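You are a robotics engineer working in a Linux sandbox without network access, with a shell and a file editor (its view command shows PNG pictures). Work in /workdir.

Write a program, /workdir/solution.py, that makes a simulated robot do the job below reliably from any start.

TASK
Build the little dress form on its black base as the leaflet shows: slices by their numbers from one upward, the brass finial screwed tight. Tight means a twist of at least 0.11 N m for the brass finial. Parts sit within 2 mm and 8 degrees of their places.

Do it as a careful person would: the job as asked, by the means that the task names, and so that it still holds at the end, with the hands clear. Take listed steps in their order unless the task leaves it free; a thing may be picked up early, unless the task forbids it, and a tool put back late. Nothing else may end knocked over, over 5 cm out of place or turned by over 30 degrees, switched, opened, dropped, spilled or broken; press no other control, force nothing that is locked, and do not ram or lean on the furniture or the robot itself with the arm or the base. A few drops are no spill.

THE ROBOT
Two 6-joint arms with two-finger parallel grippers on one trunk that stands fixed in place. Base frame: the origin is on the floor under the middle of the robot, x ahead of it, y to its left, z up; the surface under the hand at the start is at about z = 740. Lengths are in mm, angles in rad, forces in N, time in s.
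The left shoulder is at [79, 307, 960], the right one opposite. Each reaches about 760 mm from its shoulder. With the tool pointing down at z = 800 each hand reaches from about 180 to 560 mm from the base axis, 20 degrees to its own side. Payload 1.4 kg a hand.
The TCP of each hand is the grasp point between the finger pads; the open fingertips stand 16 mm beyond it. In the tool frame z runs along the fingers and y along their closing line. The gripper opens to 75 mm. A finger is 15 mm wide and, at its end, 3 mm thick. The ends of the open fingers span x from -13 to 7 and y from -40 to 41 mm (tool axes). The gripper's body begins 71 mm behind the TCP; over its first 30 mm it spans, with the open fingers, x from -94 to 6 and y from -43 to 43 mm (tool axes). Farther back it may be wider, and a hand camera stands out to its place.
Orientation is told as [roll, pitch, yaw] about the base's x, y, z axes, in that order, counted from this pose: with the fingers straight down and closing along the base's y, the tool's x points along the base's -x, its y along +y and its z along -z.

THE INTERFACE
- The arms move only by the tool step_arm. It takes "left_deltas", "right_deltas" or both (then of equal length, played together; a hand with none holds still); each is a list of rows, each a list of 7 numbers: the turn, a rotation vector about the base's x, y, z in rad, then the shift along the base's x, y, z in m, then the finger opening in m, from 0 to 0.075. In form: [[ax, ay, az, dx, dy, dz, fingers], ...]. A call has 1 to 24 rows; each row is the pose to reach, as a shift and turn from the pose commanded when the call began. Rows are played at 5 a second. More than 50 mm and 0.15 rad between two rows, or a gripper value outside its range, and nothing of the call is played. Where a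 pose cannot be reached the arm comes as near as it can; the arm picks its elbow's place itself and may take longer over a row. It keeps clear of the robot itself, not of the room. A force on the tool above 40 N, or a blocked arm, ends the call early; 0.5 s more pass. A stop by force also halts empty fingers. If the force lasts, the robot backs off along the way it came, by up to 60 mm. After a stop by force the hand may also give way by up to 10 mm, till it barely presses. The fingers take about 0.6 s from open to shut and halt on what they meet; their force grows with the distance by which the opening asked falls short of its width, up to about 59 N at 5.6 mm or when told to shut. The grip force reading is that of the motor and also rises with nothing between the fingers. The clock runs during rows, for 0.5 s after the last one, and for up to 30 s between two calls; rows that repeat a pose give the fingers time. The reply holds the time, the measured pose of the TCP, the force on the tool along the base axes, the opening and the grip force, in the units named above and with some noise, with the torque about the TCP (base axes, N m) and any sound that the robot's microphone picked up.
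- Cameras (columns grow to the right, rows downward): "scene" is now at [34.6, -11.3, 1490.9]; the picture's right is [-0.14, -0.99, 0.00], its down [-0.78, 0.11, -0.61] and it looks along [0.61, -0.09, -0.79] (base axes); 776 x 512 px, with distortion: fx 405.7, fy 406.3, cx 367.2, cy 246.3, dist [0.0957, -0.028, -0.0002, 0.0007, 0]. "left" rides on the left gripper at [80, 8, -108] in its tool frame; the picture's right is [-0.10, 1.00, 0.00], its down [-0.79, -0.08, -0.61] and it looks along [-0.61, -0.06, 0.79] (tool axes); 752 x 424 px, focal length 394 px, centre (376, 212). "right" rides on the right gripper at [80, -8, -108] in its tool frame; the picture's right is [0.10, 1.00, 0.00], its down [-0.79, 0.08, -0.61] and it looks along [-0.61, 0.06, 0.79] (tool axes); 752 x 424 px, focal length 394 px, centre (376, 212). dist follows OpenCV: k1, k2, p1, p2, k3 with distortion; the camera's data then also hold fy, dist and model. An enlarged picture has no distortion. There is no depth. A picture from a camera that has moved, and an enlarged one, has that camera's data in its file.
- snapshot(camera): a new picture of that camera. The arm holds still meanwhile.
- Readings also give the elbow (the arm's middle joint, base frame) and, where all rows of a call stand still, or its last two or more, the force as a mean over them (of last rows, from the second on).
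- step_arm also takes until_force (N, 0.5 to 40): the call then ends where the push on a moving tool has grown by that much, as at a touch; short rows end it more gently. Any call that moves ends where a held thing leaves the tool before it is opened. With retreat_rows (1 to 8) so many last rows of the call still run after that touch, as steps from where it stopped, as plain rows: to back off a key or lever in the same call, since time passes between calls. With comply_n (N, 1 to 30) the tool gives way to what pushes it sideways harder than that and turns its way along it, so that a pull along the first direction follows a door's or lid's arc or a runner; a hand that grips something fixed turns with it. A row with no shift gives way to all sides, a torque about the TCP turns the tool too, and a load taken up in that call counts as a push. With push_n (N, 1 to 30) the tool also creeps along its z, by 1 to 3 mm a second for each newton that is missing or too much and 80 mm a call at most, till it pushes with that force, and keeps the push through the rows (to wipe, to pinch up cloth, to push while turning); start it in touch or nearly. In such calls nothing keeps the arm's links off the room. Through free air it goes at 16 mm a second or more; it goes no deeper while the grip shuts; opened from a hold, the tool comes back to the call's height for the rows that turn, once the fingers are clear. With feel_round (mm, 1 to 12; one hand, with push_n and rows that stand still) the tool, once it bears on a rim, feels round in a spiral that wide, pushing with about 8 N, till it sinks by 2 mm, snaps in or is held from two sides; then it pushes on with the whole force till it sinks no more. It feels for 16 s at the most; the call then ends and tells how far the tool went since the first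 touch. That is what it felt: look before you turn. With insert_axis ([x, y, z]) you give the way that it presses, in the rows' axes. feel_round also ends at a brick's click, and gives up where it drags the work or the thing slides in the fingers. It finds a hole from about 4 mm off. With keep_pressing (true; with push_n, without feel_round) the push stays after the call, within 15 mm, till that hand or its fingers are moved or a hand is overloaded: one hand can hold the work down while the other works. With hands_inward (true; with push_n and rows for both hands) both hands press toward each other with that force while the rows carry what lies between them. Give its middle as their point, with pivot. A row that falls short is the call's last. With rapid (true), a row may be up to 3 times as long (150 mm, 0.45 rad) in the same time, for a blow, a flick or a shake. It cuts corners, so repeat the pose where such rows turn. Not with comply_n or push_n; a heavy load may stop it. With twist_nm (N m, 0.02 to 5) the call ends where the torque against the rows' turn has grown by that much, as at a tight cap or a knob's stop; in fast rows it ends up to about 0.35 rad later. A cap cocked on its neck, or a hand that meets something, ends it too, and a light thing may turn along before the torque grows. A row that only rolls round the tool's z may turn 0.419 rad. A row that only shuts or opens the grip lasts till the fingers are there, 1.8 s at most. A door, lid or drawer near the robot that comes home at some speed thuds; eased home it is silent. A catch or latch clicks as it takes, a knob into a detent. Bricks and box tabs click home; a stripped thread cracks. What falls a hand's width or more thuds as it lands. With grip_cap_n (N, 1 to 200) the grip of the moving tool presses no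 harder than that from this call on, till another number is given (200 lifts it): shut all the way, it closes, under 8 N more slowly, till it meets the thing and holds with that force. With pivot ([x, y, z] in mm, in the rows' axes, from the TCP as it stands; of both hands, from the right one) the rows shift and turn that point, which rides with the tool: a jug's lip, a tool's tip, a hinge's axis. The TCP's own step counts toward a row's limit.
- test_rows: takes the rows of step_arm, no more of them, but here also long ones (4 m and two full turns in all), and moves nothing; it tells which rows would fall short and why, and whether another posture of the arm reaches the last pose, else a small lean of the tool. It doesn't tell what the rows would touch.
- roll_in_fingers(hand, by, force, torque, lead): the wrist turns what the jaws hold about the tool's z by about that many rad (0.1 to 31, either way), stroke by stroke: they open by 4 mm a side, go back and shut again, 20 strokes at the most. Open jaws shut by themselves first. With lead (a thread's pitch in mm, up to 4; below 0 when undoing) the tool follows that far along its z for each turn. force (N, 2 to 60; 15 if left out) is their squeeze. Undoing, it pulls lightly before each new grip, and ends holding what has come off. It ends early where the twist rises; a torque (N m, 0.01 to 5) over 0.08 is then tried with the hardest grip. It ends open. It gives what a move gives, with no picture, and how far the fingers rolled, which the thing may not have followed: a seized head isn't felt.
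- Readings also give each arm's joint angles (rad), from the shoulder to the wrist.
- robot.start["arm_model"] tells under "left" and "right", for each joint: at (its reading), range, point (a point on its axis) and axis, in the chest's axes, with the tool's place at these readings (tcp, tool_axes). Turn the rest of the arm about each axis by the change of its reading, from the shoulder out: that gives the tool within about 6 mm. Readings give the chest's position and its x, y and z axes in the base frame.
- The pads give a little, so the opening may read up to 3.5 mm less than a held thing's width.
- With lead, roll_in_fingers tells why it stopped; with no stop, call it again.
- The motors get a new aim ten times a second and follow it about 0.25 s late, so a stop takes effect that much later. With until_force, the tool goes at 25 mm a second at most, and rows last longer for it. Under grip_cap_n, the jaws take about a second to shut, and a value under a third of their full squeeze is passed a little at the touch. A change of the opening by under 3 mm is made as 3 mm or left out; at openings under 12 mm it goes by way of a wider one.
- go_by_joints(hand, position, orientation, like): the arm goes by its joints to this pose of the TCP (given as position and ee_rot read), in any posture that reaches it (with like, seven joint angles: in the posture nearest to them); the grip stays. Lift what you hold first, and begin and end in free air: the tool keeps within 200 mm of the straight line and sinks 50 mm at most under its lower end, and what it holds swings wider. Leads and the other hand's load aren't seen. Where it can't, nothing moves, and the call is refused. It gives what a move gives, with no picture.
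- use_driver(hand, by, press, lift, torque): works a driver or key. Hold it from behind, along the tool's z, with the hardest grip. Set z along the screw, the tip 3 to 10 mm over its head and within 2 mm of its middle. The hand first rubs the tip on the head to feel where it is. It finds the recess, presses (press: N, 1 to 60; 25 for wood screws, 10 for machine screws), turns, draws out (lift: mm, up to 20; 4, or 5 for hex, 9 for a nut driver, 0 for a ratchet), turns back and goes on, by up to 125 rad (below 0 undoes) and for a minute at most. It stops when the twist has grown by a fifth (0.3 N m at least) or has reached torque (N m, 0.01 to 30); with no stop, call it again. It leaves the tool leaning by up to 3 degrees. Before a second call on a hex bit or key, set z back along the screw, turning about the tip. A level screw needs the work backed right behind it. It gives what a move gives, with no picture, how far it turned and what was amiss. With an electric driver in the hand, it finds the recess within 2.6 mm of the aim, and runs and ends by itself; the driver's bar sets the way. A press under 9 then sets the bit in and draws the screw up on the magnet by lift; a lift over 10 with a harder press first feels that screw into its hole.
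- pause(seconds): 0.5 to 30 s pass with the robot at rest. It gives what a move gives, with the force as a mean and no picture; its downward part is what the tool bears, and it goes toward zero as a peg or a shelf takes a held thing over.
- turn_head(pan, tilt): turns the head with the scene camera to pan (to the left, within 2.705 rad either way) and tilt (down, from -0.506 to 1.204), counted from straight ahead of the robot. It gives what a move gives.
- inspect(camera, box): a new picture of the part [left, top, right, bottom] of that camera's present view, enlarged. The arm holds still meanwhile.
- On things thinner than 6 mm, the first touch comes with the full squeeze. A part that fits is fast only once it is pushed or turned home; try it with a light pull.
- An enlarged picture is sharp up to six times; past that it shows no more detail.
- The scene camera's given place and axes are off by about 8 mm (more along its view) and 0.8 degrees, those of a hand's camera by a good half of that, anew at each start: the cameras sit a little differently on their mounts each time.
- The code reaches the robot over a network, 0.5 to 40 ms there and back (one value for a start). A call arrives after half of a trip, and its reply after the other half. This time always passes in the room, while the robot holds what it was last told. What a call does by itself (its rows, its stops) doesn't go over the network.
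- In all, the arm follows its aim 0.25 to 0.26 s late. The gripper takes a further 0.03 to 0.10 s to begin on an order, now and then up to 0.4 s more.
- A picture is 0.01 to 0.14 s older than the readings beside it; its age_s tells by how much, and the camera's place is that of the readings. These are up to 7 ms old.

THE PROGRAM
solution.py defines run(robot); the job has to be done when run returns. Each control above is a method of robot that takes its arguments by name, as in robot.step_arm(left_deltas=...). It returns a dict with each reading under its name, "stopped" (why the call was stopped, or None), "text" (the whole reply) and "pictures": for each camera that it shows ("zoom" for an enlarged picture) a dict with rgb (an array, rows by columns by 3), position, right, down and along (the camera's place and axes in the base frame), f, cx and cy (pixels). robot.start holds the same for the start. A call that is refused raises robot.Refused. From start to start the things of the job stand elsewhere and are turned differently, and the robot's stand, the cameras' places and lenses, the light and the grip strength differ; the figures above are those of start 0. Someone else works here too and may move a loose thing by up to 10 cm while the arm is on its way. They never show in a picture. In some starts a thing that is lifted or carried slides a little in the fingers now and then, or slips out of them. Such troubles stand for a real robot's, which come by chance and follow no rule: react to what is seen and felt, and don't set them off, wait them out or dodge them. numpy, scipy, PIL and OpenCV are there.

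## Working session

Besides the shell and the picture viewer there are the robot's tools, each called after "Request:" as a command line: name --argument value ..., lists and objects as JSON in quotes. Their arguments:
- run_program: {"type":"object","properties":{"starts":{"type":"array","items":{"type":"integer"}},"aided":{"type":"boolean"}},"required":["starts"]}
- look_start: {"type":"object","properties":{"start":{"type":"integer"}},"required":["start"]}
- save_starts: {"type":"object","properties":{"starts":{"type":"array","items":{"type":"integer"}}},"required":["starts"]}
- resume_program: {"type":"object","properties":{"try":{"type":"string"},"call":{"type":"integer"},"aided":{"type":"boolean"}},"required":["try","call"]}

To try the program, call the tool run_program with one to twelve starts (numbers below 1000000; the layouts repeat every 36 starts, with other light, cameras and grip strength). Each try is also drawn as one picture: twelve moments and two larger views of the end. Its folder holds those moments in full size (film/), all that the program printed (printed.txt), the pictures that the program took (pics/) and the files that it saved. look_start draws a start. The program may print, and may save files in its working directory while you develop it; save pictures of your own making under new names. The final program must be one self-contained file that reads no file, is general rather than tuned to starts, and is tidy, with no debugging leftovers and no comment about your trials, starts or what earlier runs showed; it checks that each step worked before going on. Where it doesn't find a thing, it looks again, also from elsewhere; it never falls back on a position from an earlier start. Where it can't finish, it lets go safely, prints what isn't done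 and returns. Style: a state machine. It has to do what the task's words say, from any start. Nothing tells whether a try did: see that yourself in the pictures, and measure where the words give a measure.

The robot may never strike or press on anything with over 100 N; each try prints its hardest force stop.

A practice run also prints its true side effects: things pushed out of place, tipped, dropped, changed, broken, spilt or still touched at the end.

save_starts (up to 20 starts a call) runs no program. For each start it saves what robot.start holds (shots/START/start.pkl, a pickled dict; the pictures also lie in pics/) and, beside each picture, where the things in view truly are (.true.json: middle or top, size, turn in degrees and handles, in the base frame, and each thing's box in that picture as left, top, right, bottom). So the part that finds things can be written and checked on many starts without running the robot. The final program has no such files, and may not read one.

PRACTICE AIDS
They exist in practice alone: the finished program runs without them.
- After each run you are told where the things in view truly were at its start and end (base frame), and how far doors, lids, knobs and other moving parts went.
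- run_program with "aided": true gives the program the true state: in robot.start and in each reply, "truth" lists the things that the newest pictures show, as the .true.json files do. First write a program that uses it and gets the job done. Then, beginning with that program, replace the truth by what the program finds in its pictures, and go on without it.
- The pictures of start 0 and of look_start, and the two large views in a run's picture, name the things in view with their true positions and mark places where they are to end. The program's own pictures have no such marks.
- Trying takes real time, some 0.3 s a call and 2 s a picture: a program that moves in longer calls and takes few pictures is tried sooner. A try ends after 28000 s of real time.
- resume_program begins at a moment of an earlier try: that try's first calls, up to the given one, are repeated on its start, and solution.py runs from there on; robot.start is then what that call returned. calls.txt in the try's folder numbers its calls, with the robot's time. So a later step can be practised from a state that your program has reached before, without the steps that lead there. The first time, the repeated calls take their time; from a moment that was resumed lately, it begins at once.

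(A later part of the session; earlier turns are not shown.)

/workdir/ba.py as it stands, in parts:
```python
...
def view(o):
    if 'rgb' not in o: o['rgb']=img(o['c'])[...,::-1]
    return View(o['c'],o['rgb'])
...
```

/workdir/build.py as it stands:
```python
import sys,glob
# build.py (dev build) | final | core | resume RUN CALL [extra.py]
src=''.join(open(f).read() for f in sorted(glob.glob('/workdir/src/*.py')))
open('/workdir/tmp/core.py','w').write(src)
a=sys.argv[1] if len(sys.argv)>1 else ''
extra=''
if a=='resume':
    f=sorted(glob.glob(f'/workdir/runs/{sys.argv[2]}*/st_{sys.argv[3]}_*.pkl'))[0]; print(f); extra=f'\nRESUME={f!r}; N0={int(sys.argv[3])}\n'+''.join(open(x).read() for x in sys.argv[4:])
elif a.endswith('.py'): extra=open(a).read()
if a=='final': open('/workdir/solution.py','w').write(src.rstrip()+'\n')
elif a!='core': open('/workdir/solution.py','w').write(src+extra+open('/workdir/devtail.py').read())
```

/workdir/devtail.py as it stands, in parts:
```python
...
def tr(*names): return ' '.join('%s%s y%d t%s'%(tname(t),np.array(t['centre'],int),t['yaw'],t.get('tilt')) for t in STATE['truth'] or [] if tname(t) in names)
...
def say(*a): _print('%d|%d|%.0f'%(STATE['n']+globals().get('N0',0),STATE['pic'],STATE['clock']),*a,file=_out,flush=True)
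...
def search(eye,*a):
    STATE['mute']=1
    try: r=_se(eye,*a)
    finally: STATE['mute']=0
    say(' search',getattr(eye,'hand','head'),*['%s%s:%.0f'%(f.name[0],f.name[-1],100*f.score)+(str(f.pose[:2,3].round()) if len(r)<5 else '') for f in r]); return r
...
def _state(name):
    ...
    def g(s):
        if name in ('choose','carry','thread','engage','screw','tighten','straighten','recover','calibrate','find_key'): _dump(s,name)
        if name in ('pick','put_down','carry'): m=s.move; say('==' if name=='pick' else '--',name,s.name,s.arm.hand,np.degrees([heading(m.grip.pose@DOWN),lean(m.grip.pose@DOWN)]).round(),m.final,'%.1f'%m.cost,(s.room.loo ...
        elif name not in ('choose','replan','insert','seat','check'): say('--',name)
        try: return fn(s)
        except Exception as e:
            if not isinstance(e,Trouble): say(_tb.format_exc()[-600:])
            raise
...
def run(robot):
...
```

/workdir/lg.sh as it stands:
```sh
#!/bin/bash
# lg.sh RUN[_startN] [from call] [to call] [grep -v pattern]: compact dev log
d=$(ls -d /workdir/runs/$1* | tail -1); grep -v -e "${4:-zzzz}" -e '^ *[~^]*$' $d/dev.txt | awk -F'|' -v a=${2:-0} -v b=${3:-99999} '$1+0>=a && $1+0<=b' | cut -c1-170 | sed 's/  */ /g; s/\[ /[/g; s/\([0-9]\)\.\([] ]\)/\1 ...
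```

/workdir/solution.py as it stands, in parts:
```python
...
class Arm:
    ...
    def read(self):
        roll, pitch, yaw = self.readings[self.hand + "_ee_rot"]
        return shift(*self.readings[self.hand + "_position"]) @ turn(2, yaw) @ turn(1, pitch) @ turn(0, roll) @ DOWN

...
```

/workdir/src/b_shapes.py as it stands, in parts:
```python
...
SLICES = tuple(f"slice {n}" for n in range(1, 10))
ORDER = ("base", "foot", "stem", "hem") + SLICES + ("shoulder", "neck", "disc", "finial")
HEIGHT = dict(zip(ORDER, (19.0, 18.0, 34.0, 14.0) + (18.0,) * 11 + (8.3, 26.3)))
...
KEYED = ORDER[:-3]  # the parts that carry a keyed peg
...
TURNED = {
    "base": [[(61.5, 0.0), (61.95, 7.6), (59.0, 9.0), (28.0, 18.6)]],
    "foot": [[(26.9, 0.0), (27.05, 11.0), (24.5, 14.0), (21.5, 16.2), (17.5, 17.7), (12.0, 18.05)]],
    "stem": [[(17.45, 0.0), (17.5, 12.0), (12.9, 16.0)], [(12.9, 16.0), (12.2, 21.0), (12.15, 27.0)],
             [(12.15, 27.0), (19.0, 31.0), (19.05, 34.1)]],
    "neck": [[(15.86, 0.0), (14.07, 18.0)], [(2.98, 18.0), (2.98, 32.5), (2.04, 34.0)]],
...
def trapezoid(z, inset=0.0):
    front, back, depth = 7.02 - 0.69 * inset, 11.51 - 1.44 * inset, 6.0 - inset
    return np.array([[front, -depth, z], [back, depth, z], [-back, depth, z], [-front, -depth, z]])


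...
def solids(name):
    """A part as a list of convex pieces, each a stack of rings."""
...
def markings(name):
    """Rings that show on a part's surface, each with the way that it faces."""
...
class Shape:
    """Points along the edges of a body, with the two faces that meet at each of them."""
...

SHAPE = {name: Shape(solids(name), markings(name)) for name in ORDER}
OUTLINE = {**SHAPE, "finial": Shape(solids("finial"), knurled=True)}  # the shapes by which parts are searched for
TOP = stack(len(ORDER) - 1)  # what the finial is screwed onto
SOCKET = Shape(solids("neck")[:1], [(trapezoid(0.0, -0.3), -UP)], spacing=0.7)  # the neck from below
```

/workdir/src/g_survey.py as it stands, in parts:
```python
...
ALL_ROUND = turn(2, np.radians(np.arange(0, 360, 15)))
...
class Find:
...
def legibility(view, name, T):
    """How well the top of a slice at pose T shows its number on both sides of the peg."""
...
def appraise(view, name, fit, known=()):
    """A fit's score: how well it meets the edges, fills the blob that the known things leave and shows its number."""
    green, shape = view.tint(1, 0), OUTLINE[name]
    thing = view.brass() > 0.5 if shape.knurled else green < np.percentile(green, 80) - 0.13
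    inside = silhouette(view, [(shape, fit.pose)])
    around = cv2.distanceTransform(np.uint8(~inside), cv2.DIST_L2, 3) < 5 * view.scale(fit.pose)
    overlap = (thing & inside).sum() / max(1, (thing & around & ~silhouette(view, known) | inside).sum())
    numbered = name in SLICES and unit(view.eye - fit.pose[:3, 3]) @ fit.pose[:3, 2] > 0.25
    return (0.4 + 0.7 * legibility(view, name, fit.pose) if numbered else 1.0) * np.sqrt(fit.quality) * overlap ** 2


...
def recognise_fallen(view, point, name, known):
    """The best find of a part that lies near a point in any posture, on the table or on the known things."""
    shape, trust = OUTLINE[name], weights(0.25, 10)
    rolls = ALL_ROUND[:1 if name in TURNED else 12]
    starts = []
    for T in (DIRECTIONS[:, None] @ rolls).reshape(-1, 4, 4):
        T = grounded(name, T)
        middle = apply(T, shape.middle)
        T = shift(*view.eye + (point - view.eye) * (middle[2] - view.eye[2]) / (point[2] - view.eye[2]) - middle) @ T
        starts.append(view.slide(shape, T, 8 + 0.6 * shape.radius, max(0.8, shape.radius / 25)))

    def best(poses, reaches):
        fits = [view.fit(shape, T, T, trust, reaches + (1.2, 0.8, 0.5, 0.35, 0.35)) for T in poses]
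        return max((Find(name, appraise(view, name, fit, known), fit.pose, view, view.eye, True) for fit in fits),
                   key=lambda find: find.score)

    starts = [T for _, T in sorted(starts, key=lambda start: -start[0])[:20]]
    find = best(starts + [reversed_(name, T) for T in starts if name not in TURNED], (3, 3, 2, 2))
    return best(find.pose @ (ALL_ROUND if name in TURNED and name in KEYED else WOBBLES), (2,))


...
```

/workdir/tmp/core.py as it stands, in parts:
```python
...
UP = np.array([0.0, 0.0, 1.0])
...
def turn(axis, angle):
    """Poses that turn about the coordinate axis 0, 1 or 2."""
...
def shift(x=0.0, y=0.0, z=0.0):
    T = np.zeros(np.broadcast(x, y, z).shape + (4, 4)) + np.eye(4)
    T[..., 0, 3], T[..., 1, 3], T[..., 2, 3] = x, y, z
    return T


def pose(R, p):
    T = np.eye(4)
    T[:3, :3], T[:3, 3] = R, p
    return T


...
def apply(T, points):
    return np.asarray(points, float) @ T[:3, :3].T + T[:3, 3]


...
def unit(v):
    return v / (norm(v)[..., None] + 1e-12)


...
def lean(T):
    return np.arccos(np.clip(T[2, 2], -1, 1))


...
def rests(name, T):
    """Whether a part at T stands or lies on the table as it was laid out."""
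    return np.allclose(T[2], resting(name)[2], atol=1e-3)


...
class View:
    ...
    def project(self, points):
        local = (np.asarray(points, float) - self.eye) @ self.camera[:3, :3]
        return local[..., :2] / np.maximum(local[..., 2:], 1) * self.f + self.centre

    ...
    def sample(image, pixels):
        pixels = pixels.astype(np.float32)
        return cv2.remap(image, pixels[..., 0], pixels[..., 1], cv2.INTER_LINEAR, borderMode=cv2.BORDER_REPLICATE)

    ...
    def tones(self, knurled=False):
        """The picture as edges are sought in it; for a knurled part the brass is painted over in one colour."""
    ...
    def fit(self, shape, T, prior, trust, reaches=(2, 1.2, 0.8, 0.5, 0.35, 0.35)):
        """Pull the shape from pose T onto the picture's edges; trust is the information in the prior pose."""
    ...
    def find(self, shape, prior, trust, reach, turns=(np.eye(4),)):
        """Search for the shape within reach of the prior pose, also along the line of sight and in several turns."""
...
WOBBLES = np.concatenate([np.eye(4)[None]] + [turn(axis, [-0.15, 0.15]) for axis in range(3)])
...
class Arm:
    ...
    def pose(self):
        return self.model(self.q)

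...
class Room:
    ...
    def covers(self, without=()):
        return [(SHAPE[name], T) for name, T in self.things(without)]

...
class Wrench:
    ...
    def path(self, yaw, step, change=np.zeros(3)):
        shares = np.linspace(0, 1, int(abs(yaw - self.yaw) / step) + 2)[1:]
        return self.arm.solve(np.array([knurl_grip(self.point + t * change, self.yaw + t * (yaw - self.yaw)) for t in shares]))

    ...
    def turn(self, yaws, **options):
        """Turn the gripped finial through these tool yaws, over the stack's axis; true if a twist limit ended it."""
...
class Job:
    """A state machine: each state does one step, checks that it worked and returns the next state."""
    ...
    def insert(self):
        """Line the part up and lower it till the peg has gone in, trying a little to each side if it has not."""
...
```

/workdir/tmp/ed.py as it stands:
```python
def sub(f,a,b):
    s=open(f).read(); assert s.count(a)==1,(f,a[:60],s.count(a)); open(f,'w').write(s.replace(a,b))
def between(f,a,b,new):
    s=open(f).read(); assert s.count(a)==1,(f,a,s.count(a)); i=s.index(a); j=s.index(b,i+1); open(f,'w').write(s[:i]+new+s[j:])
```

View /workdir/tmp/m1.png

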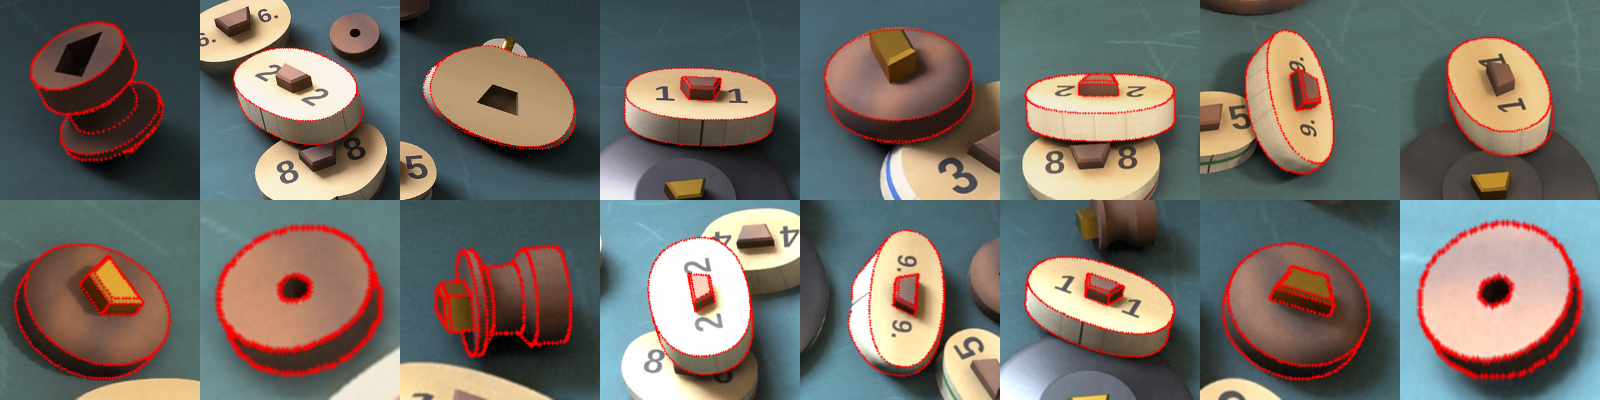

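```bash
cd /workdir; python3 - <<'E'
import sys; sys.path.insert(0,'tmp')
from ed import *
f='src/b_shapes.py'
sub(f,'''SHAPE = {name: Shape(solids(name), markings(name)) for name in ORDER}''','''MOUTH = [(trapezoid(0.0, -0.3), -UP)]  # of the socket in a part's underside
SHAPE = {name: Shape(solids(name), markings(name) + MOUTH * (name in KEYED)) for name in ORDER}''')
sub(f,'''[(trapezoid(0.0, -0.3), -UP)], spacing''','''MOUTH, spacing''')
f='src/g_survey.py'
sub(f,'''    numbered = name in SLICES and unit(view.eye - fit.pose[:3, 3]) @ fit.pose[:3, 2] > 0.25
    return (0.4 + 0.7 * legibility(view, name, fit.pose) if numbered else 1.0) * np.sqrt(fit.quality) * overlap ** 2
''','''    facing = unit(view.eye - fit.pose[:3, 3]) @ fit.pose[:3, 2]
    share = 0.4 + 0.7 * legibility(view, name, fit.pose) if name in SLICES and facing > 0.25 else 1.0
    if name in KEYED and facing < -0.25:
        mouth = np.ptp(view.sample(view.tones(), view.project(apply(fit.pose, trapezoid(0.0, 2.5)[None]))), axis=(0, 1))
        share = 0.9
    return share * np.sqrt(fit.quality) * overlap ** 2
''')
sub(f,'''        mouth = np.ptp(view.sample(view.tones(), view.project(apply(fit.pose, trapezoid(0.0, 2.5)[None]))), axis=(0, 1))
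''','')
sub(f,'''    return best(find.pose @ (ALL_ROUND if name in TURNED and name in KEYED else WOBBLES), (2,))
''','''    upended = find.pose @ shift(z=HEIGHT[name]) @ turn(0, np.pi)
    turns = ALL_ROUND[::1 if name in TURNED else 12] if name in KEYED else WOBBLES
    return best(np.concatenate([find.pose @ turns, upended @ turns]), (2,))
''')
E
python3 build.py core;python3 tmp/t5.py 034_start0 034_start5 034_start8
```

```text
t0 stem 0.63 True [16.4  3.   1.2] tilt 145/145 yaw -32/-32 t5 n2
t0 slice 2 0.75 True [12.8  1.1  1.2] tilt 19/19 yaw -136/-137 t6 n2
t0 slice 9 0.64 True [18.1  0.8 -0.1] tilt 152/151 yaw -120/-121 t7 n2
t0 slice 1 0.86 True [15.6  1.7  0.9] tilt 20/20 yaw -98/-99 t7 n2
t0 foot 0.72 True [18.8 -1.1 -0. ] tilt 27/27 yaw -4/-5 t5 n2
t5 slice 2 0.80 True [ 1.7 -3.9  2. ] tilt 32/32 yaw 82/82 t6 n2
t5 slice 9 0.75 True [ 1.6 -4.4  0.4] tilt 24/24 yaw -6/-6 t7 n2
t5 slice 1 0.78 True [ 0.3 -4.4  2. ] tilt 14/14 yaw 8/8 t7 n2
t5 foot 0.76 False [ 1.5 -5.6  0. ] tilt 0/0 yaw -166/-166 t4 n2
t5 disc 0.71 False [ 30.   15.7 -54.9] tilt 0/0 yaw 0/-62 t3 n2
t8 stem 0.49 True [-8.5 -8.2 -1. ] tilt 88/87 yaw 5/4 t25 n7
t8 slice 2 0.80 True [-8.6 -8.8  1.5] tilt 8/7 yaw 9/9 t4 n2
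t8 slice 9 0.72 False [-7.9 -8.5 -0.5] tilt 0/0 yaw 165/165 t6 n2
t8 slice 1 0.76 True [-8.5 -8.3 -0.1] tilt 17/17 yaw -120/-121 t7 n2
t8 foot 0.65 False [-7.9 -8.6  0. ] tilt 0/0 yaw 65/65 t4 n2
t8 disc 0.72 False [-7.7 -8.6  0.1] tilt 0/0 yaw -0/-35 t3 n2
```

```bash
cd /workdir; cat > exp/resc.py <<'E'
FROM='rescue'
def rescue(job):
    room=job.room; ch=Job.choose
    for name,near in job.nears.items():
        for f in search(job.head,ORDER[1:],[name],room.covers(),(name,near)):
            if f.name==name: room.loose[name]=f.place
    def choose(s):
        if s.name in room.loose and rests(s.name,room.loose[s.name]): say('RESTS',s.name,tr(s.name)); return
        if s.name in room.loose: say('lies',s.name,'%.0f'%np.degrees(lean(room.loose[s.name])),tr(s.name))
        return ch(s)
    Job.choose=choose; Job.give_up=lambda s:say('GAVE UP')
    for name in [n for n in job.nears if n in globals().get('ONLY',ORDER)]:
        Job.name=property(lambda s:name); job.near=job.nears[name]; job.setbacks[name]=6; job.run(job.choose)
Job.rescue=rescue
E
python3 - <<'E'
import sys; sys.path.insert(0,'tmp')
from ed import *
sub('devtail.py',"""'%.1f'%m.cost,""","""'%.1f'%m.cost,'tilt %.0f'%np.degrees(lean(m.goal)),""")
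E
ls runs/034_start*/st_*choose*; python3 build.py resume 034_start0 132 exp/resc.py
```

```text
runs/034_start0/st_132_foot_choose.pkl
runs/034_start5/st_137_foot_choose.pkl
runs/034_start8/st_148_foot_choose.pkl
/workdir/runs/034_start0/st_132_foot_choose.pkl
```

Request:
resume_program --try "034_start0" --call 132 --aided true

```text
start 0: the program ran to its end; ended at 524 s after 174 calls; force stops 0; side effects: none; picture: runs/035_start0/film.png
truly, at the start (base frame, mm): bun foot middle [355.0, 180.0, 754.0], turned 77.0 degrees; turned stem middle [620.0, -130.0, 762.0], turned 95.0 degrees; hem plate middle [651.0, -12.0, 751.0], turned -91.0 degrees; form slice middle [466.0, -406.0, 753.0], turned -106.0 degrees; form slice middle [369.0, -82.0, 753.0], turned -100.0 degrees; form slice middle [365.0, -382.0, 753.0], turned -70.0 degrees; form slice middle [595.0, 202.0, 753.0], turned 13.0 degrees; form slice middle [478.0, -263.0, 753.0], turned -94.0 degrees; form slice middle [569.0, 67.0, 753.0], turned -72.0 degrees; form slice middle [707.0, -431.0, 753.0], turned -52.0 degrees; form slice middle [465.0, 22.0, 753.0], turned -75.0 degrees; form slice middle [366.0, -201.0, 753.0], turned -61.0 degrees; shoulder piece middle [432.0, 330.0, 753.0], turned 111.0 degrees; form neck middle [544.0, -349.0, 757.0], turned 169.0 degrees; neck disc middle [564.0, -6.0, 744.0], turned -88.0 degrees; brass finial middle [414.0, -568.0, 750.0], turned 67.0 degrees
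truly, at the end (base frame, mm): bun foot middle [644.0, -312.0, 754.0], turned -55.0 degrees; turned stem middle [369.0, -228.0, 762.0], turned 26.0 degrees; hem plate middle [651.0, -12.0, 751.0], turned -91.0 degrees; form slice middle [646.0, -191.0, 753.0], turned -81.0 degrees; form slice middle [433.0, 167.0, 753.0], turned -142.0 degrees; form slice middle [362.0, -385.0, 753.0], turned -70.0 degrees; form slice middle [595.0, 202.0, 753.0], turned 13.0 degrees; form slice middle [478.0, -258.0, 753.0], turned -93.0 degrees; form slice middle [571.0, 67.0, 753.0], turned -71.0 degrees; form slice middle [707.0, -431.0, 753.0], turned -52.0 degrees; form slice middle [463.0, 21.0, 753.0], turned -75.0 degrees; form slice middle [542.0, -437.0, 754.0], turned 101.0 degrees; shoulder piece middle [432.0, 330.0, 753.0], turned 111.0 degrees; form neck middle [551.0, -350.0, 757.0], turned 166.0 degrees; neck disc middle [564.0, -6.0, 744.0], turned -88.0 degrees; brass finial middle [414.0, -568.0, 750.0], turned 67.0 degrees
```

```bash
cd /workdir; ./lg.sh 035 0 9999 | cut -c1-140
```

```text
134|2|0 search head sm:63[629 -291]
136|4|0 search head s2:75[522 34]
138|6|0 search head s9:64[530 -335]
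140|8|0 search head s1:85[570 -156]
142|10|0 search head ft:73[411 -358]
142|10|0 lies stem 145 stem[606 -305 761] y-32 t145
142|10|0 == pick stem right [90 90] False 11.9 tilt 54 [629 -291]
145|11|278 sight 69 r stem [0.2 0.1 0.7] [3.1 2.2 0.2]
147|12|279 sight 72 r stem [0 0.5 0.1] [-0.5 -0.1 -0.9]
150|13|284 grip 33.8 35.0 0.74
152|14|285 inhand 73 73 [-0.4 0.9 0.4] [-0.7 -0.2 0]
152|14|285 -- put_down stem right [90 90] False 11.9 tilt 54 [385 -233]
154|15|291 inhand 87 86 [-0.1 -0.1 0.1] [0.1 0 0]
160|16|297 -- survey
166|19|306 search head sm:64[386 -245]
166|19|306 lies stem 88 stem[375 -266 759] y12 t87
166|19|306 == pick stem right [75 60] False 5.8 tilt 30 [386 -245]
169|20|322 sight 89 r stem [0.5 0.5 0.1] [1 2.7 -0.2]
171|21|324 sight 89 r stem [-0.2 0 -0.2] [0.6 -0.6 -0.4]
175|22|329 grip 33.8 35.0 0.83
177|23|330 inhand 83 83 [0.3 0.4 0] [-0.4 0 0.4]
177|23|330 -- put_down stem right [75 60] False 5.8 tilt 30 [387 -239]
179|24|334 inhand 87 87 [-0.1 0 0.1] [0 0 0.1]
185|25|341 -- survey
191|28|349 search head sm:82[385 -228]
191|28|349 RESTS stem stem[369 -228 762] y26 t0
191|28|349 lies slice 2 19 slice 2[514 33 766] y-137 t19
191|28|349 == pick slice 2 left [110 40] False 0.3 tilt 1 [522 34]
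193|29|359 sight 83 l slice 2 [0.2 -0.1 0.7] [0.5 2.4 -0.4]
195|30|361 sight 82 l slice 2 [0.1 0 -0.4] [-0.8 -2.1 -0.5]
201|31|368 grip 20.1 21.5 0.83
203|32|369 inhand 79 80 [-0.1 0.3 1.1] [0.3 0.2 0.3]
203|32|369 -- put_down slice 2 left [110 40] False 0.3 tilt 1 [449 172]
205|33|374 inhand 84 84 [0 0 -0.1] [0 0.2 -0.1]
211|34|380 -- survey
216|37|387 search head s2:74[443 169]
216|37|387 RESTS slice 2 slice 2[433 167 753] y-142 t0
216|37|387 lies slice 9 152 slice 9[519 -340 755] y-121 t151
216|37|387 == pick slice 9 right [180 144] False 34.5 tilt 99 [530 -335]
219|38|403 sight 95 r slice 9 [0.2 -0.3 0.8] [0.1 4.1 0.1]
221|39|405 sight 96 r slice 9 [-0.1 0 -0.2] [0.5 -1 0.4]
236|40|425 grip 50.2 50.80065028001235 0.96
238|41|426 inhand 11 91 [-0.8 -2.1 0.6] [0.9 -5.5 1.7]
238|41|426 -- put_down slice 9 right [180 144] False 34.5 tilt 99 [568 -477]
240|42|432 inhand 89 89 [0.1 0.2 0] [0.2 0 -0.1]
246|43|438 -- survey
252|46|448 search head s9:82[560 -437]
252|46|448 RESTS slice 9 slice 9[542 -437 754] y101 t0
252|46|448 lies slice 1 20 slice 1[560 -159 762] y-99 t20
252|46|448 == pick slice 1 right [110 40] False 0.2 tilt 1 [570 -156]
254|47|457 sight 94 r slice 1 [0 0.2 -0.1] [0.2 0.2 0]
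256|48|458 sight 92 r slice 1 [-0.3 -0.1 -0.2] [0.8 -0.1 0.2]
266|49|472 grip 20.1 21.5 0.42
268|50|473 inhand 25 84 [1.5 3.2 2.4] [-3.7 5.8 -2.3]
268|50|473 -- put_down slice 1 right [110 40] False 0.2 tilt 1 [658 -190]
270|51|475 inhand 87 87 [0 -0.1 -0.3] [0 -0.1 0]
276|52|481 -- survey
281|55|488 search head s1:86[660 -188]
281|55|488 RESTS slice 1 slice 1[646 -191 753] y-81 t0
281|55|488 lies foot 27 foot[398 -354 765] y-5 t27
281|55|488 == pick foot right [70 40] False 0.5 tilt 1 [411 -358]
284|56|499 sight 79 r foot [1.2 0.3 0] [-0.1 4.3 1.6]
286|57|501 sight 76 r foot [-0.2 0 -0.2] [0.7 -0.5 -0.9]
291|58|507 grip 20.1 21.5 0.76
293|59|508 inhand 73 74 [0.9 0.2 0.6] [-0.2 -0.3 -0.3]
293|59|508 -- put_down foot right [70 40] False 0.5 tilt 1 [660 -310]
295|60|512 inhand 65 65 [0 0.1 0] [0 0 0]
301|61|519 -- survey
306|64|524 search head ft:81[661 -309]
306|64|524 RESTS foot foot[644 -312 754] y-55 t0
306|64|524 real 287 cpu 88
```

```bash
cd /workdir; cat > exp/old.py <<'E'
def patch(job): job.near=None; job.room.failed=[]
E
python3 build.py resume 031_start3 1120 exp/old.py
```

```text
/workdir/runs/031_start3/st_1120_finial_straighten.pkl
```

Request:
resume_program --try "031_start3" --call 1120 --aided true

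```text
start 3: the program ran to its end; ended at 1773 s after 94 calls; force stops 0; side effects: none; picture: runs/036_start3/film.png
truly, at the start (base frame, mm): bun foot middle [538.0, 435.0, 754.0], turned 115.0 degrees; turned stem middle [678.0, -170.0, 762.0], turned 158.0 degrees; hem plate middle [682.0, -22.0, 751.0], turned 33.0 degrees; form slice middle [530.0, -294.0, 753.0], turned 143.0 degrees; form slice middle [420.0, 2.0, 753.0], turned -68.0 degrees; form slice middle [414.0, -262.0, 753.0], turned -5.0 degrees; form slice middle [653.0, 269.0, 753.0], turned 128.0 degrees; form slice middle [542.0, -184.0, 753.0], turned 117.0 degrees; form slice middle [506.0, 183.0, 753.0], turned 163.0 degrees; form slice middle [698.0, -265.0, 753.0], turned -29.0 degrees; form slice middle [513.0, 91.0, 753.0], turned -93.0 degrees; form slice middle [415.0, -158.0, 753.0], turned 107.0 degrees; shoulder piece middle [450.0, 319.0, 753.0], turned 91.0 degrees; form neck middle [413.0, -356.0, 757.0], turned -85.0 degrees; neck disc middle [447.0, 449.0, 744.0], turned 125.0 degrees; brass finial middle [432.0, -434.0, 750.0], turned -3.0 degrees
truly, at the end (base frame, mm): bun foot middle [545.0, -40.0, 773.0], turned -92.0 degrees; turned stem middle [545.0, -40.0, 799.0], turned -91.0 degrees; hem plate middle [544.0, -40.0, 822.0], turned -91.0 degrees; form slice middle [546.0, -40.0, 838.0], turned -91.0 degrees; form slice middle [547.0, -41.0, 856.0], turned -90.0 degrees; form slice middle [547.0, -40.0, 874.0], turned -90.0 degrees; form slice middle [546.0, -40.0, 892.0], turned -92.0 degrees; form slice middle [545.0, -40.0, 910.0], turned -91.0 degrees; form slice middle [544.0, -40.0, 928.0], turned -90.0 degrees; form slice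 middle [542.0, -40.0, 946.0], turned -89.0 degrees; form slice middle [542.0, -40.0, 964.0], turned -90.0 degrees; form slice middle [544.0, -40.0, 982.0], turned -91.0 degrees; shoulder piece middle [548.0, -40.0, 1000.0], turned -91.0 degrees; form neck middle [546.0, -41.0, 1021.0], turned -91.0 degrees; neck disc middle [546.0, -40.0, 1027.0], turned 111.0 degrees; brass finial middle [546.0, -41.0, 1045.0], turned 109.0 degrees
Built, with the finial tight; the top stands 1.4 mm and -1 degrees off.
```

```bash
cd /workdir; ./lg.sh 036 0 9999 | grep -e posture -e PRINT -e turn -e real| cut -c1-140
```

```text
1124|3|1600 posture 46 47 [2.4 2] -35.4 s5:46,61,-22 s7:46,61,-28 s9:48,62,-33 nk:47,62,-33 fl:47,62,167
1134|4|1630 turn False yaw 27 [7.1, 2.5, 1.8] [-0.01, 0.03, 0.15]
1139|7|1634 posture 43 47 [-2 -2.9] 2.0 s5:43,58,-1 s7:43,58,0 s9:43,58,1 nk:43,57,2 fl:43,57,202
1147|8|1658 turn False yaw 24 [-8.9, -5.1, 0.6] [0.06, -0.11, 0.15]
1152|11|1663 posture 44 47 [-1.8 -0.4] -3.4 s5:43,60,-1 s7:43,59,0 s9:43,60,-1 nk:44,60,-2 fl:44,60,198
1169|12|1700 turn False yaw 24 [-9.3, -5.8, -0.1] [0.07, -0.14, 0.14]
1174|15|1705 posture 45 43 [0.1 1.7] 4.2 s5:44,61,2 s7:45,61,3 s9:45,61,3 nk:45,62,1 fl:45,62,202
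1179|16|1716 turn False yaw 24 [0.1, -2.0, -0.9] [0.07, -0.1, 0.14]
1193|22|1729 posture 47 36 [-2.5 1.1] -2.8 s5:44,61,1 s7:44,60,1 s9:44,61,-2 nk:43,62,-4 fl:43,62,196
1203|23|1756 turn False yaw 24 [-9.9, -6.2, 0.9] [0.06, -0.12, 0.12]
1208|26|1761 posture 47 49 [1 -0.6] -2.3 s5:45,60,-1 s7:46,60,1 s9:46,60,-1 nk:46,59,-1 fl:46,59,199
1214|28|1773 posture 47 51 [1.3 -0.6] -0.9 s5:45,60,-1 s7:46,60,1 s9:46,60,-1 nk:46,59,-1 fl:46,59,199
1214|28|1773 PRINT Built, with the finial tight; the top stands 1.4 mm and -1 degrees off.
1214|28|1773 real 470 cpu 8
```

```bash
cd /workdir; ls runs | tail -3
cat > exp/drop2.py <<'E'

DROPS=[('neck',None,(0,0),75,40),('finial',None,(0,0),5,48),('hem',None,(0,0),110,70),('foot',None,(0,0),80,45),('shoulder','slice 5',(0,26),20,70),('disc',None,(0,0),80,35),('slice 4',None,(0,0),105,70),('stem','slice 8',(30,20),20,60)]
E
cat exp/drop.py >> exp/drop2.py; cat exp/resc.py >> exp/drop2.py; cat >> exp/drop2.py <<'E'
_drop=run
def run(robot):
    global _dump
    d=_dump
    def keep(job,s): STATE['job']=job
    _dump=keep; _drop(robot); _dump=d; _dump(STATE['job'],'choose'); rescue(STATE['job'])
E
python3 build.py exp/drop2.py && python3 -c "import ast;ast.parse(open('solution.py').read())"
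```

```text
034_start8
035_start0
036_start3
```

Request:
run_program --starts '[2,7]' --aided true

```text
start 2: the program ran to its end; ended at 859 s after 407 calls; force stops 3, the hardest at 40 N; side effects: none; picture: runs/037_start2/film.png
truly, at the start (base frame, mm): bun foot middle [361.0, 236.0, 754.0], turned -44.0 degrees; turned stem middle [592.0, -92.0, 762.0], turned 20.0 degrees; hem plate middle [648.0, 212.0, 751.0], turned -69.0 degrees; form slice middle [428.0, -241.0, 753.0], turned 75.0 degrees; form slice middle [375.0, 126.0, 753.0], turned -74.0 degrees; form slice middle [307.0, -256.0, 753.0], turned -84.0 degrees; form slice middle [567.0, 330.0, 753.0], turned -109.0 degrees; form slice middle [513.0, -118.0, 753.0], turned 8.0 degrees; form slice middle [505.0, 169.0, 753.0], turned -112.0 degrees; form slice middle [629.0, -274.0, 753.0], turned -118.0 degrees; form slice middle [637.0, 90.0, 753.0], turned 55.0 degrees; form slice middle [383.0, -121.0, 753.0], turned 61.0 degrees; shoulder piece middle [453.0, 490.0, 753.0], turned -90.0 degrees; form neck middle [576.0, -186.0, 757.0], turned -143.0 degrees; neck disc middle [393.0, 425.0, 744.0], turned -148.0 degrees; brass finial middle [562.0, -408.0, 750.0], turned 151.0 degrees
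truly, at the end (base frame, mm): bun foot middle [366.0, 328.0, 754.0], turned -179.0 degrees; turned stem middle [789.0, 301.0, 759.0], turned 10.0 degrees; hem plate middle [677.0, 161.0, 751.0], turned 45.0 degrees; form slice middle [428.0, -241.0, 753.0], turned 75.0 degrees; form slice middle [375.0, 126.0, 753.0], turned -74.0 degrees; form slice middle [307.0, -256.0, 753.0], turned -84.0 degrees; form slice middle [513.0, 239.0, 755.0], turned 29.0 degrees; form slice middle [513.0, -120.0, 753.0], turned 9.0 degrees; form slice middle [486.0, 157.0, 753.0], turned -93.0 degrees; form slice middle [629.0, -274.0, 753.0], turned -118.0 degrees; form slice middle [631.0, 69.0, 753.0], turned 52.0 degrees; form slice middle [383.0, -121.0, 753.0], turned 61.0 degrees; shoulder piece middle [687.0, -19.0, 754.0], turned 96.0 degrees; form neck middle [489.0, -200.0, 757.0], turned -86.0 degrees; brass finial middle [562.0, -408.0, 750.0], turned 151.0 degrees; form base middle [495.0, 10.0, 755.0], turned -90.0 degrees
shoulder: the shoulder is not where it was last seen
shoulder: there is no way to move it
shoulder: there is no way to move it
shoulder: there is no way to move it
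shoulder: there is no way to move it
slice 4: stopped in row 6 (left hand): the force on the tool passed its limit at 40 N (the readings are from after the stop); the commanded pose is now the measured one
slice 4: stopped in row 6 (left hand): the force on the tool passed its limit at 40 N (the readings are from after the stop); the commanded pose is now the measured one
slice 4: the slice 4 is not where it was gripped
slice 4: stopped in row 2 (left hand): the held thing left the tool; the commanded pose is now the measured one
slice 4: stopped in row 5 (left hand): the force on the tool passed its limit at 40 N (the readings are from after the stop); the commanded pose is now the measured one
stem: there is no way to move it
stem: there is no way to move it
stem: there is no way to move it
stem: there is no way to move it
stem: there is no way to move it

start 7: the program ran to its end; ended at 650 s after 335 calls; force stops 0; side effects: none; picture: runs/037_start7/film.png
truly, at the start (base frame, mm): bun foot middle [305.0, 188.0, 754.0], turned 4.0 degrees; turned stem middle [457.0, -360.0, 762.0], turned -98.0 degrees; hem plate middle [516.0, -184.0, 751.0], turned 100.0 degrees; form slice middle [354.0, -450.0, 753.0], turned -136.0 degrees; form slice middle [263.0, -41.0, 753.0], turned -9.0 degrees; form slice middle [264.0, -339.0, 753.0], turned -177.0 degrees; form slice middle [599.0, 151.0, 753.0], turned 169.0 degrees; form slice middle [391.0, -204.0, 753.0], turned 178.0 degrees; form slice middle [497.0, 180.0, 753.0], turned -88.0 degrees; form slice middle [506.0, 37.0, 753.0], turned -130.0 degrees; form slice middle [263.0, -177.0, 753.0], turned 48.0 degrees; shoulder piece middle [268.0, 343.0, 753.0], turned 119.0 degrees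; form neck middle [234.0, -479.0, 757.0], turned -168.0 degrees; neck disc middle [412.0, 123.0, 744.0], turned 177.0 degrees; brass finial middle [522.0, -481.0, 750.0], turned 165.0 degrees; form base middle [395.0, -90.0, 755.0], turned -90.0 degrees
truly, at the end (base frame, mm): bun foot middle [310.0, 130.0, 754.0], turned -59.0 degrees; turned stem middle [636.0, -32.0, 762.0], turned -5.0 degrees; hem plate middle [546.0, -287.0, 751.0], turned -155.0 degrees; form slice middle [354.0, -450.0, 753.0], turned -136.0 degrees; form slice middle [263.0, -41.0, 753.0], turned -9.0 degrees; form slice middle [264.0, -339.0, 753.0], turned -177.0 degrees; form slice middle [551.0, 423.0, 754.0], turned 86.0 degrees; form slice middle [390.0, -203.0, 753.0], turned 179.0 degrees; form slice middle [497.0, 180.0, 753.0], turned -88.0 degrees; form slice middle [583.0, -338.0, 753.0], turned 156.0 degrees; form slice middle [506.0, 36.0, 753.0], turned -131.0 degrees; form slice middle [263.0, -177.0, 753.0], turned 48.0 degrees; shoulder piece middle [542.0, -160.0, 754.0], turned 70.0 degrees; form neck middle [393.0, -404.0, 757.0], turned -169.0 degrees; neck disc middle [359.0, 23.0, 744.0], turned 1.0 degrees; brass finial middle [513.0, -496.0, 750.0], turned 77.0 degrees
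slice 4: there is no way to move it
slice 4: there is no way to move it
slice 4: there is no way to move it
slice 4: there is no way to move it
slice 4: there is no way to move it
```

```bash
cd /workdir; for s in 2 7; do ./lg.sh 037_start$s 0 9999 | awk '/lies|RESTS/{f=1} f||/no drop|trouble|Error|File/' | grep -v -e ' sight' -e inhand -e '-- '  | cut -c1-120; done
```

```text
55|29|116 no drop finial
186|82|306 RESTS neck neck[489 -200 757] y-86 t0
186|82|306 RESTS hem hem[677 161 751] y45 t0
186|82|306 lies foot 143 foot[353 306 754] y18 t143
186|82|306 == pick foot left [75 96] False 11.9 tilt 54 [354 313]
195|85|401 grip 52.5 54.0 0.7
211|91|423 search head ft:71[361 341]
211|91|423 RESTS foot foot[353 306 754] y18 t143
211|91|423 lies shoulder 155 shoulder[687 -19 754] y96 t110
211|91|423 == pick shoulder right [180 114] False 17.5 tilt 63 [476 188]
214|92|436 PRINT shoulder: the shoulder is not where it was last seen
225|98|448 search head sr:50[475 188]
231|103|477 search head sr:54[485 188]
239|110|502 search head s6:74[473 184] sr:57[682 -14] hm:52[608 72]
239|110|502 lies shoulder 111 shoulder[687 -19 754] y96 t110
239|110|502 PRINT shoulder: there is no way to move it
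239|110|502 lies shoulder 111 shoulder[687 -19 754] y96 t110
239|110|502 PRINT shoulder: there is no way to move it
239|110|502 lies shoulder 111 shoulder[687 -19 754] y96 t110
239|110|502 PRINT shoulder: there is no way to move it
239|110|502 lies shoulder 111 shoulder[687 -19 754] y96 t110
239|110|502 PRINT shoulder: there is no way to move it
239|110|502 GAVE UP
239|110|502 RESTS disc disc[394 427 790] y18 t82
239|110|502 lies slice 4 152 slice 4[567 330 753] y-109 t0
239|110|502 == pick slice 4 left [180 138] False 27.3 tilt 87 [481 300]
258|113|570 grip 52.2 53.09014577942735 0.87
274|119|593 search head s4:64[508 259]
274|119|593 lies slice 4 180 slice 4[567 330 753] y-109 t0
274|119|593 == pick slice 4 left [0 132] False 20.6 tilt 81 [508 259]
286|122|620 grip 52.5 53.09014577942735 0.84
302|128|644 search head s4:66[496 269]
302|128|644 lies slice 4 180 slice 4[567 330 753] y-109 t0
302|128|644 == pick slice 4 left [180 132] False 20.6 tilt 81 [496 269]
312|131|668 grip 52.5 53.09014577942735 0.76
328|137|690 search head s4:67[503 247]
328|137|690 lies slice 4 151 slice 4[567 330 753] y-109 t0
328|137|690 == pick slice 4 left [0 126] False 23.7 tilt 75 [503 247]
334|139|710 TEXT stopped in row 6 (left hand): the force on the tool passed its limit at 40 N (the readings are from aft
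335|139|711 PRINT slice 4: stopped in row 6 (left hand): the force on the tool passed its limit at 40 N (the readings ar
343|142|724 search head s4:67[503 247]
343|142|724 lies slice 4 151 slice 4[567 330 753] y-109 t0
343|142|724 == pick slice 4 left [0 126] False 24.0 tilt 75 [503 247]
349|144|745 TEXT stopped in row 6 (left hand): the force on the tool passed its limit at 40 N (the readings are from aft
350|144|746 PRINT slice 4: stopped in row 6 (left hand): the force on the tool passed its limit at 40 N (the readings ar
357|146|763 search left s4:64[503 250]
357|146|763 lies slice 4 152 slice 4[567 330 753] y-109 t0
357|146|763 == pick slice 4 left [0 126] False 23.4 tilt 75 [503 250]
376|149|802 grip 50.2 53.09014577942735 0.84
378|150|803 PRINT slice 4: the slice 4 is not where it was gripped
385|152|823 TEXT stopped in row 2 (left hand): the held thing left the tool; the commanded pose is now the measured one
386|152|824 PRINT slice 4: stopped in row 2 (left hand): the held thing left the tool; the commanded pose is now the mea
393|155|832 search head s4:66[503 256]
393|155|832 lies slice 4 153 slice 4[567 330 753] y-109 t0
393|155|832 == pick slice 4 left [0 138] False 27.2 tilt 87 [503 256]
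398|157|849 TEXT stopped in row 5 (left hand): the force on the tool passed its limit at 40 N (the readings are from aft
399|157|850 PRINT slice 4: stopped in row 5 (left hand): the force on the tool passed its limit at 40 N (the readings ar
399|157|850 GAVE UP
399|157|850 lies stem 87 stem[592 -92 762] y20 t0
399|157|850 PRINT stem: there is no way to move it
401|157|852 lies stem 87 stem[592 -92 762] y20 t0
401|157|852 PRINT stem: there is no way to move it
403|157|854 lies stem 87 stem[592 -92 762] y20 t0
403|157|854 PRINT stem: there is no way to move it
405|157|857 lies stem 87 stem[592 -92 762] y20 t0
405|157|857 PRINT stem: there is no way to move it
407|157|859 lies stem 87 stem[592 -92 762] y20 t0
407|157|859 PRINT stem: there is no way to move it
407|157|859 GAVE UP
407|157|859 real 873 cpu 321
212|87|359 RESTS neck neck[393 -404 757] y-169 t0
212|87|359 RESTS finial finial[513 -496 750] y77 t90
212|87|359 RESTS hem hem[546 -287 751] y-155 t0
212|87|359 lies foot 141 foot[308 107 756] y-136 t139
212|87|359 == pick foot left [150 90] False 11.3 tilt 51 [307 99]
221|90|427 grip 52.3 54.0 0.65
237|96|451 search head ft:68[308 130]
237|96|451 RESTS foot foot[310 130 754] y-59 t0
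237|96|451 lies shoulder 36 shoulder[426 -229 763] y40 t35
237|96|451 == pick shoulder right [-70 40] False 0.3 tilt 1 [418 -223]
247|99|472 grip 20.2 21.5 0.87
262|105|490 search head sr:84[542 -161]
262|105|490 RESTS shoulder shoulder[542 -160 754] y70 t0
262|105|490 RESTS disc disc[359 23 744] y1 t180
262|105|490 lies slice 4 180 slice 4[610 308 753] y-28 t180
262|105|490 == pick slice 4 left [0 132] False 20.8 tilt 81 [609 309]
272|108|509 grip 52.3 53.09014577942735 0.83
290|115|536 search head s4:74[573 411]
290|115|536 lies slice 4 180 slice 4[574 412 753] y-100 t180
290|115|536 == pick slice 4 left [180 132] False 20.7 tilt 81 [573 411]
299|118|572 grip 52.3 53.09014577942735 0.84
317|125|600 search head s4:72[552 420]
317|125|600 lies slice 4 152 slice 4[551 423 754] y86 t152
317|125|600 PRINT slice 4: there is no way to move it
317|125|600 lies slice 4 152 slice 4[551 423 754] y86 t152
317|125|600 PRINT slice 4: there is no way to move it
317|125|600 lies slice 4 152 slice 4[551 423 754] y86 t152
317|125|600 PRINT slice 4: there is no way to move it
317|125|600 lies slice 4 152 slice 4[551 423 754] y86 t152
317|125|600 PRINT slice 4: there is no way to move it
317|125|600 lies slice 4 152 slice 4[551 423 754] y86 t152
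317|125|600 PRINT slice 4: there is no way to move it
317|125|600 GAVE UP
320|127|622 search head
323|129|624 search head
326|131|626 search head
331|134|633 search left sm:49[634 -30]
335|136|650 search right sm:64[634 -34]
335|136|650 RESTS stem stem[636 -32 762] y-5 t0
335|136|650 real 643 cpu 212
```

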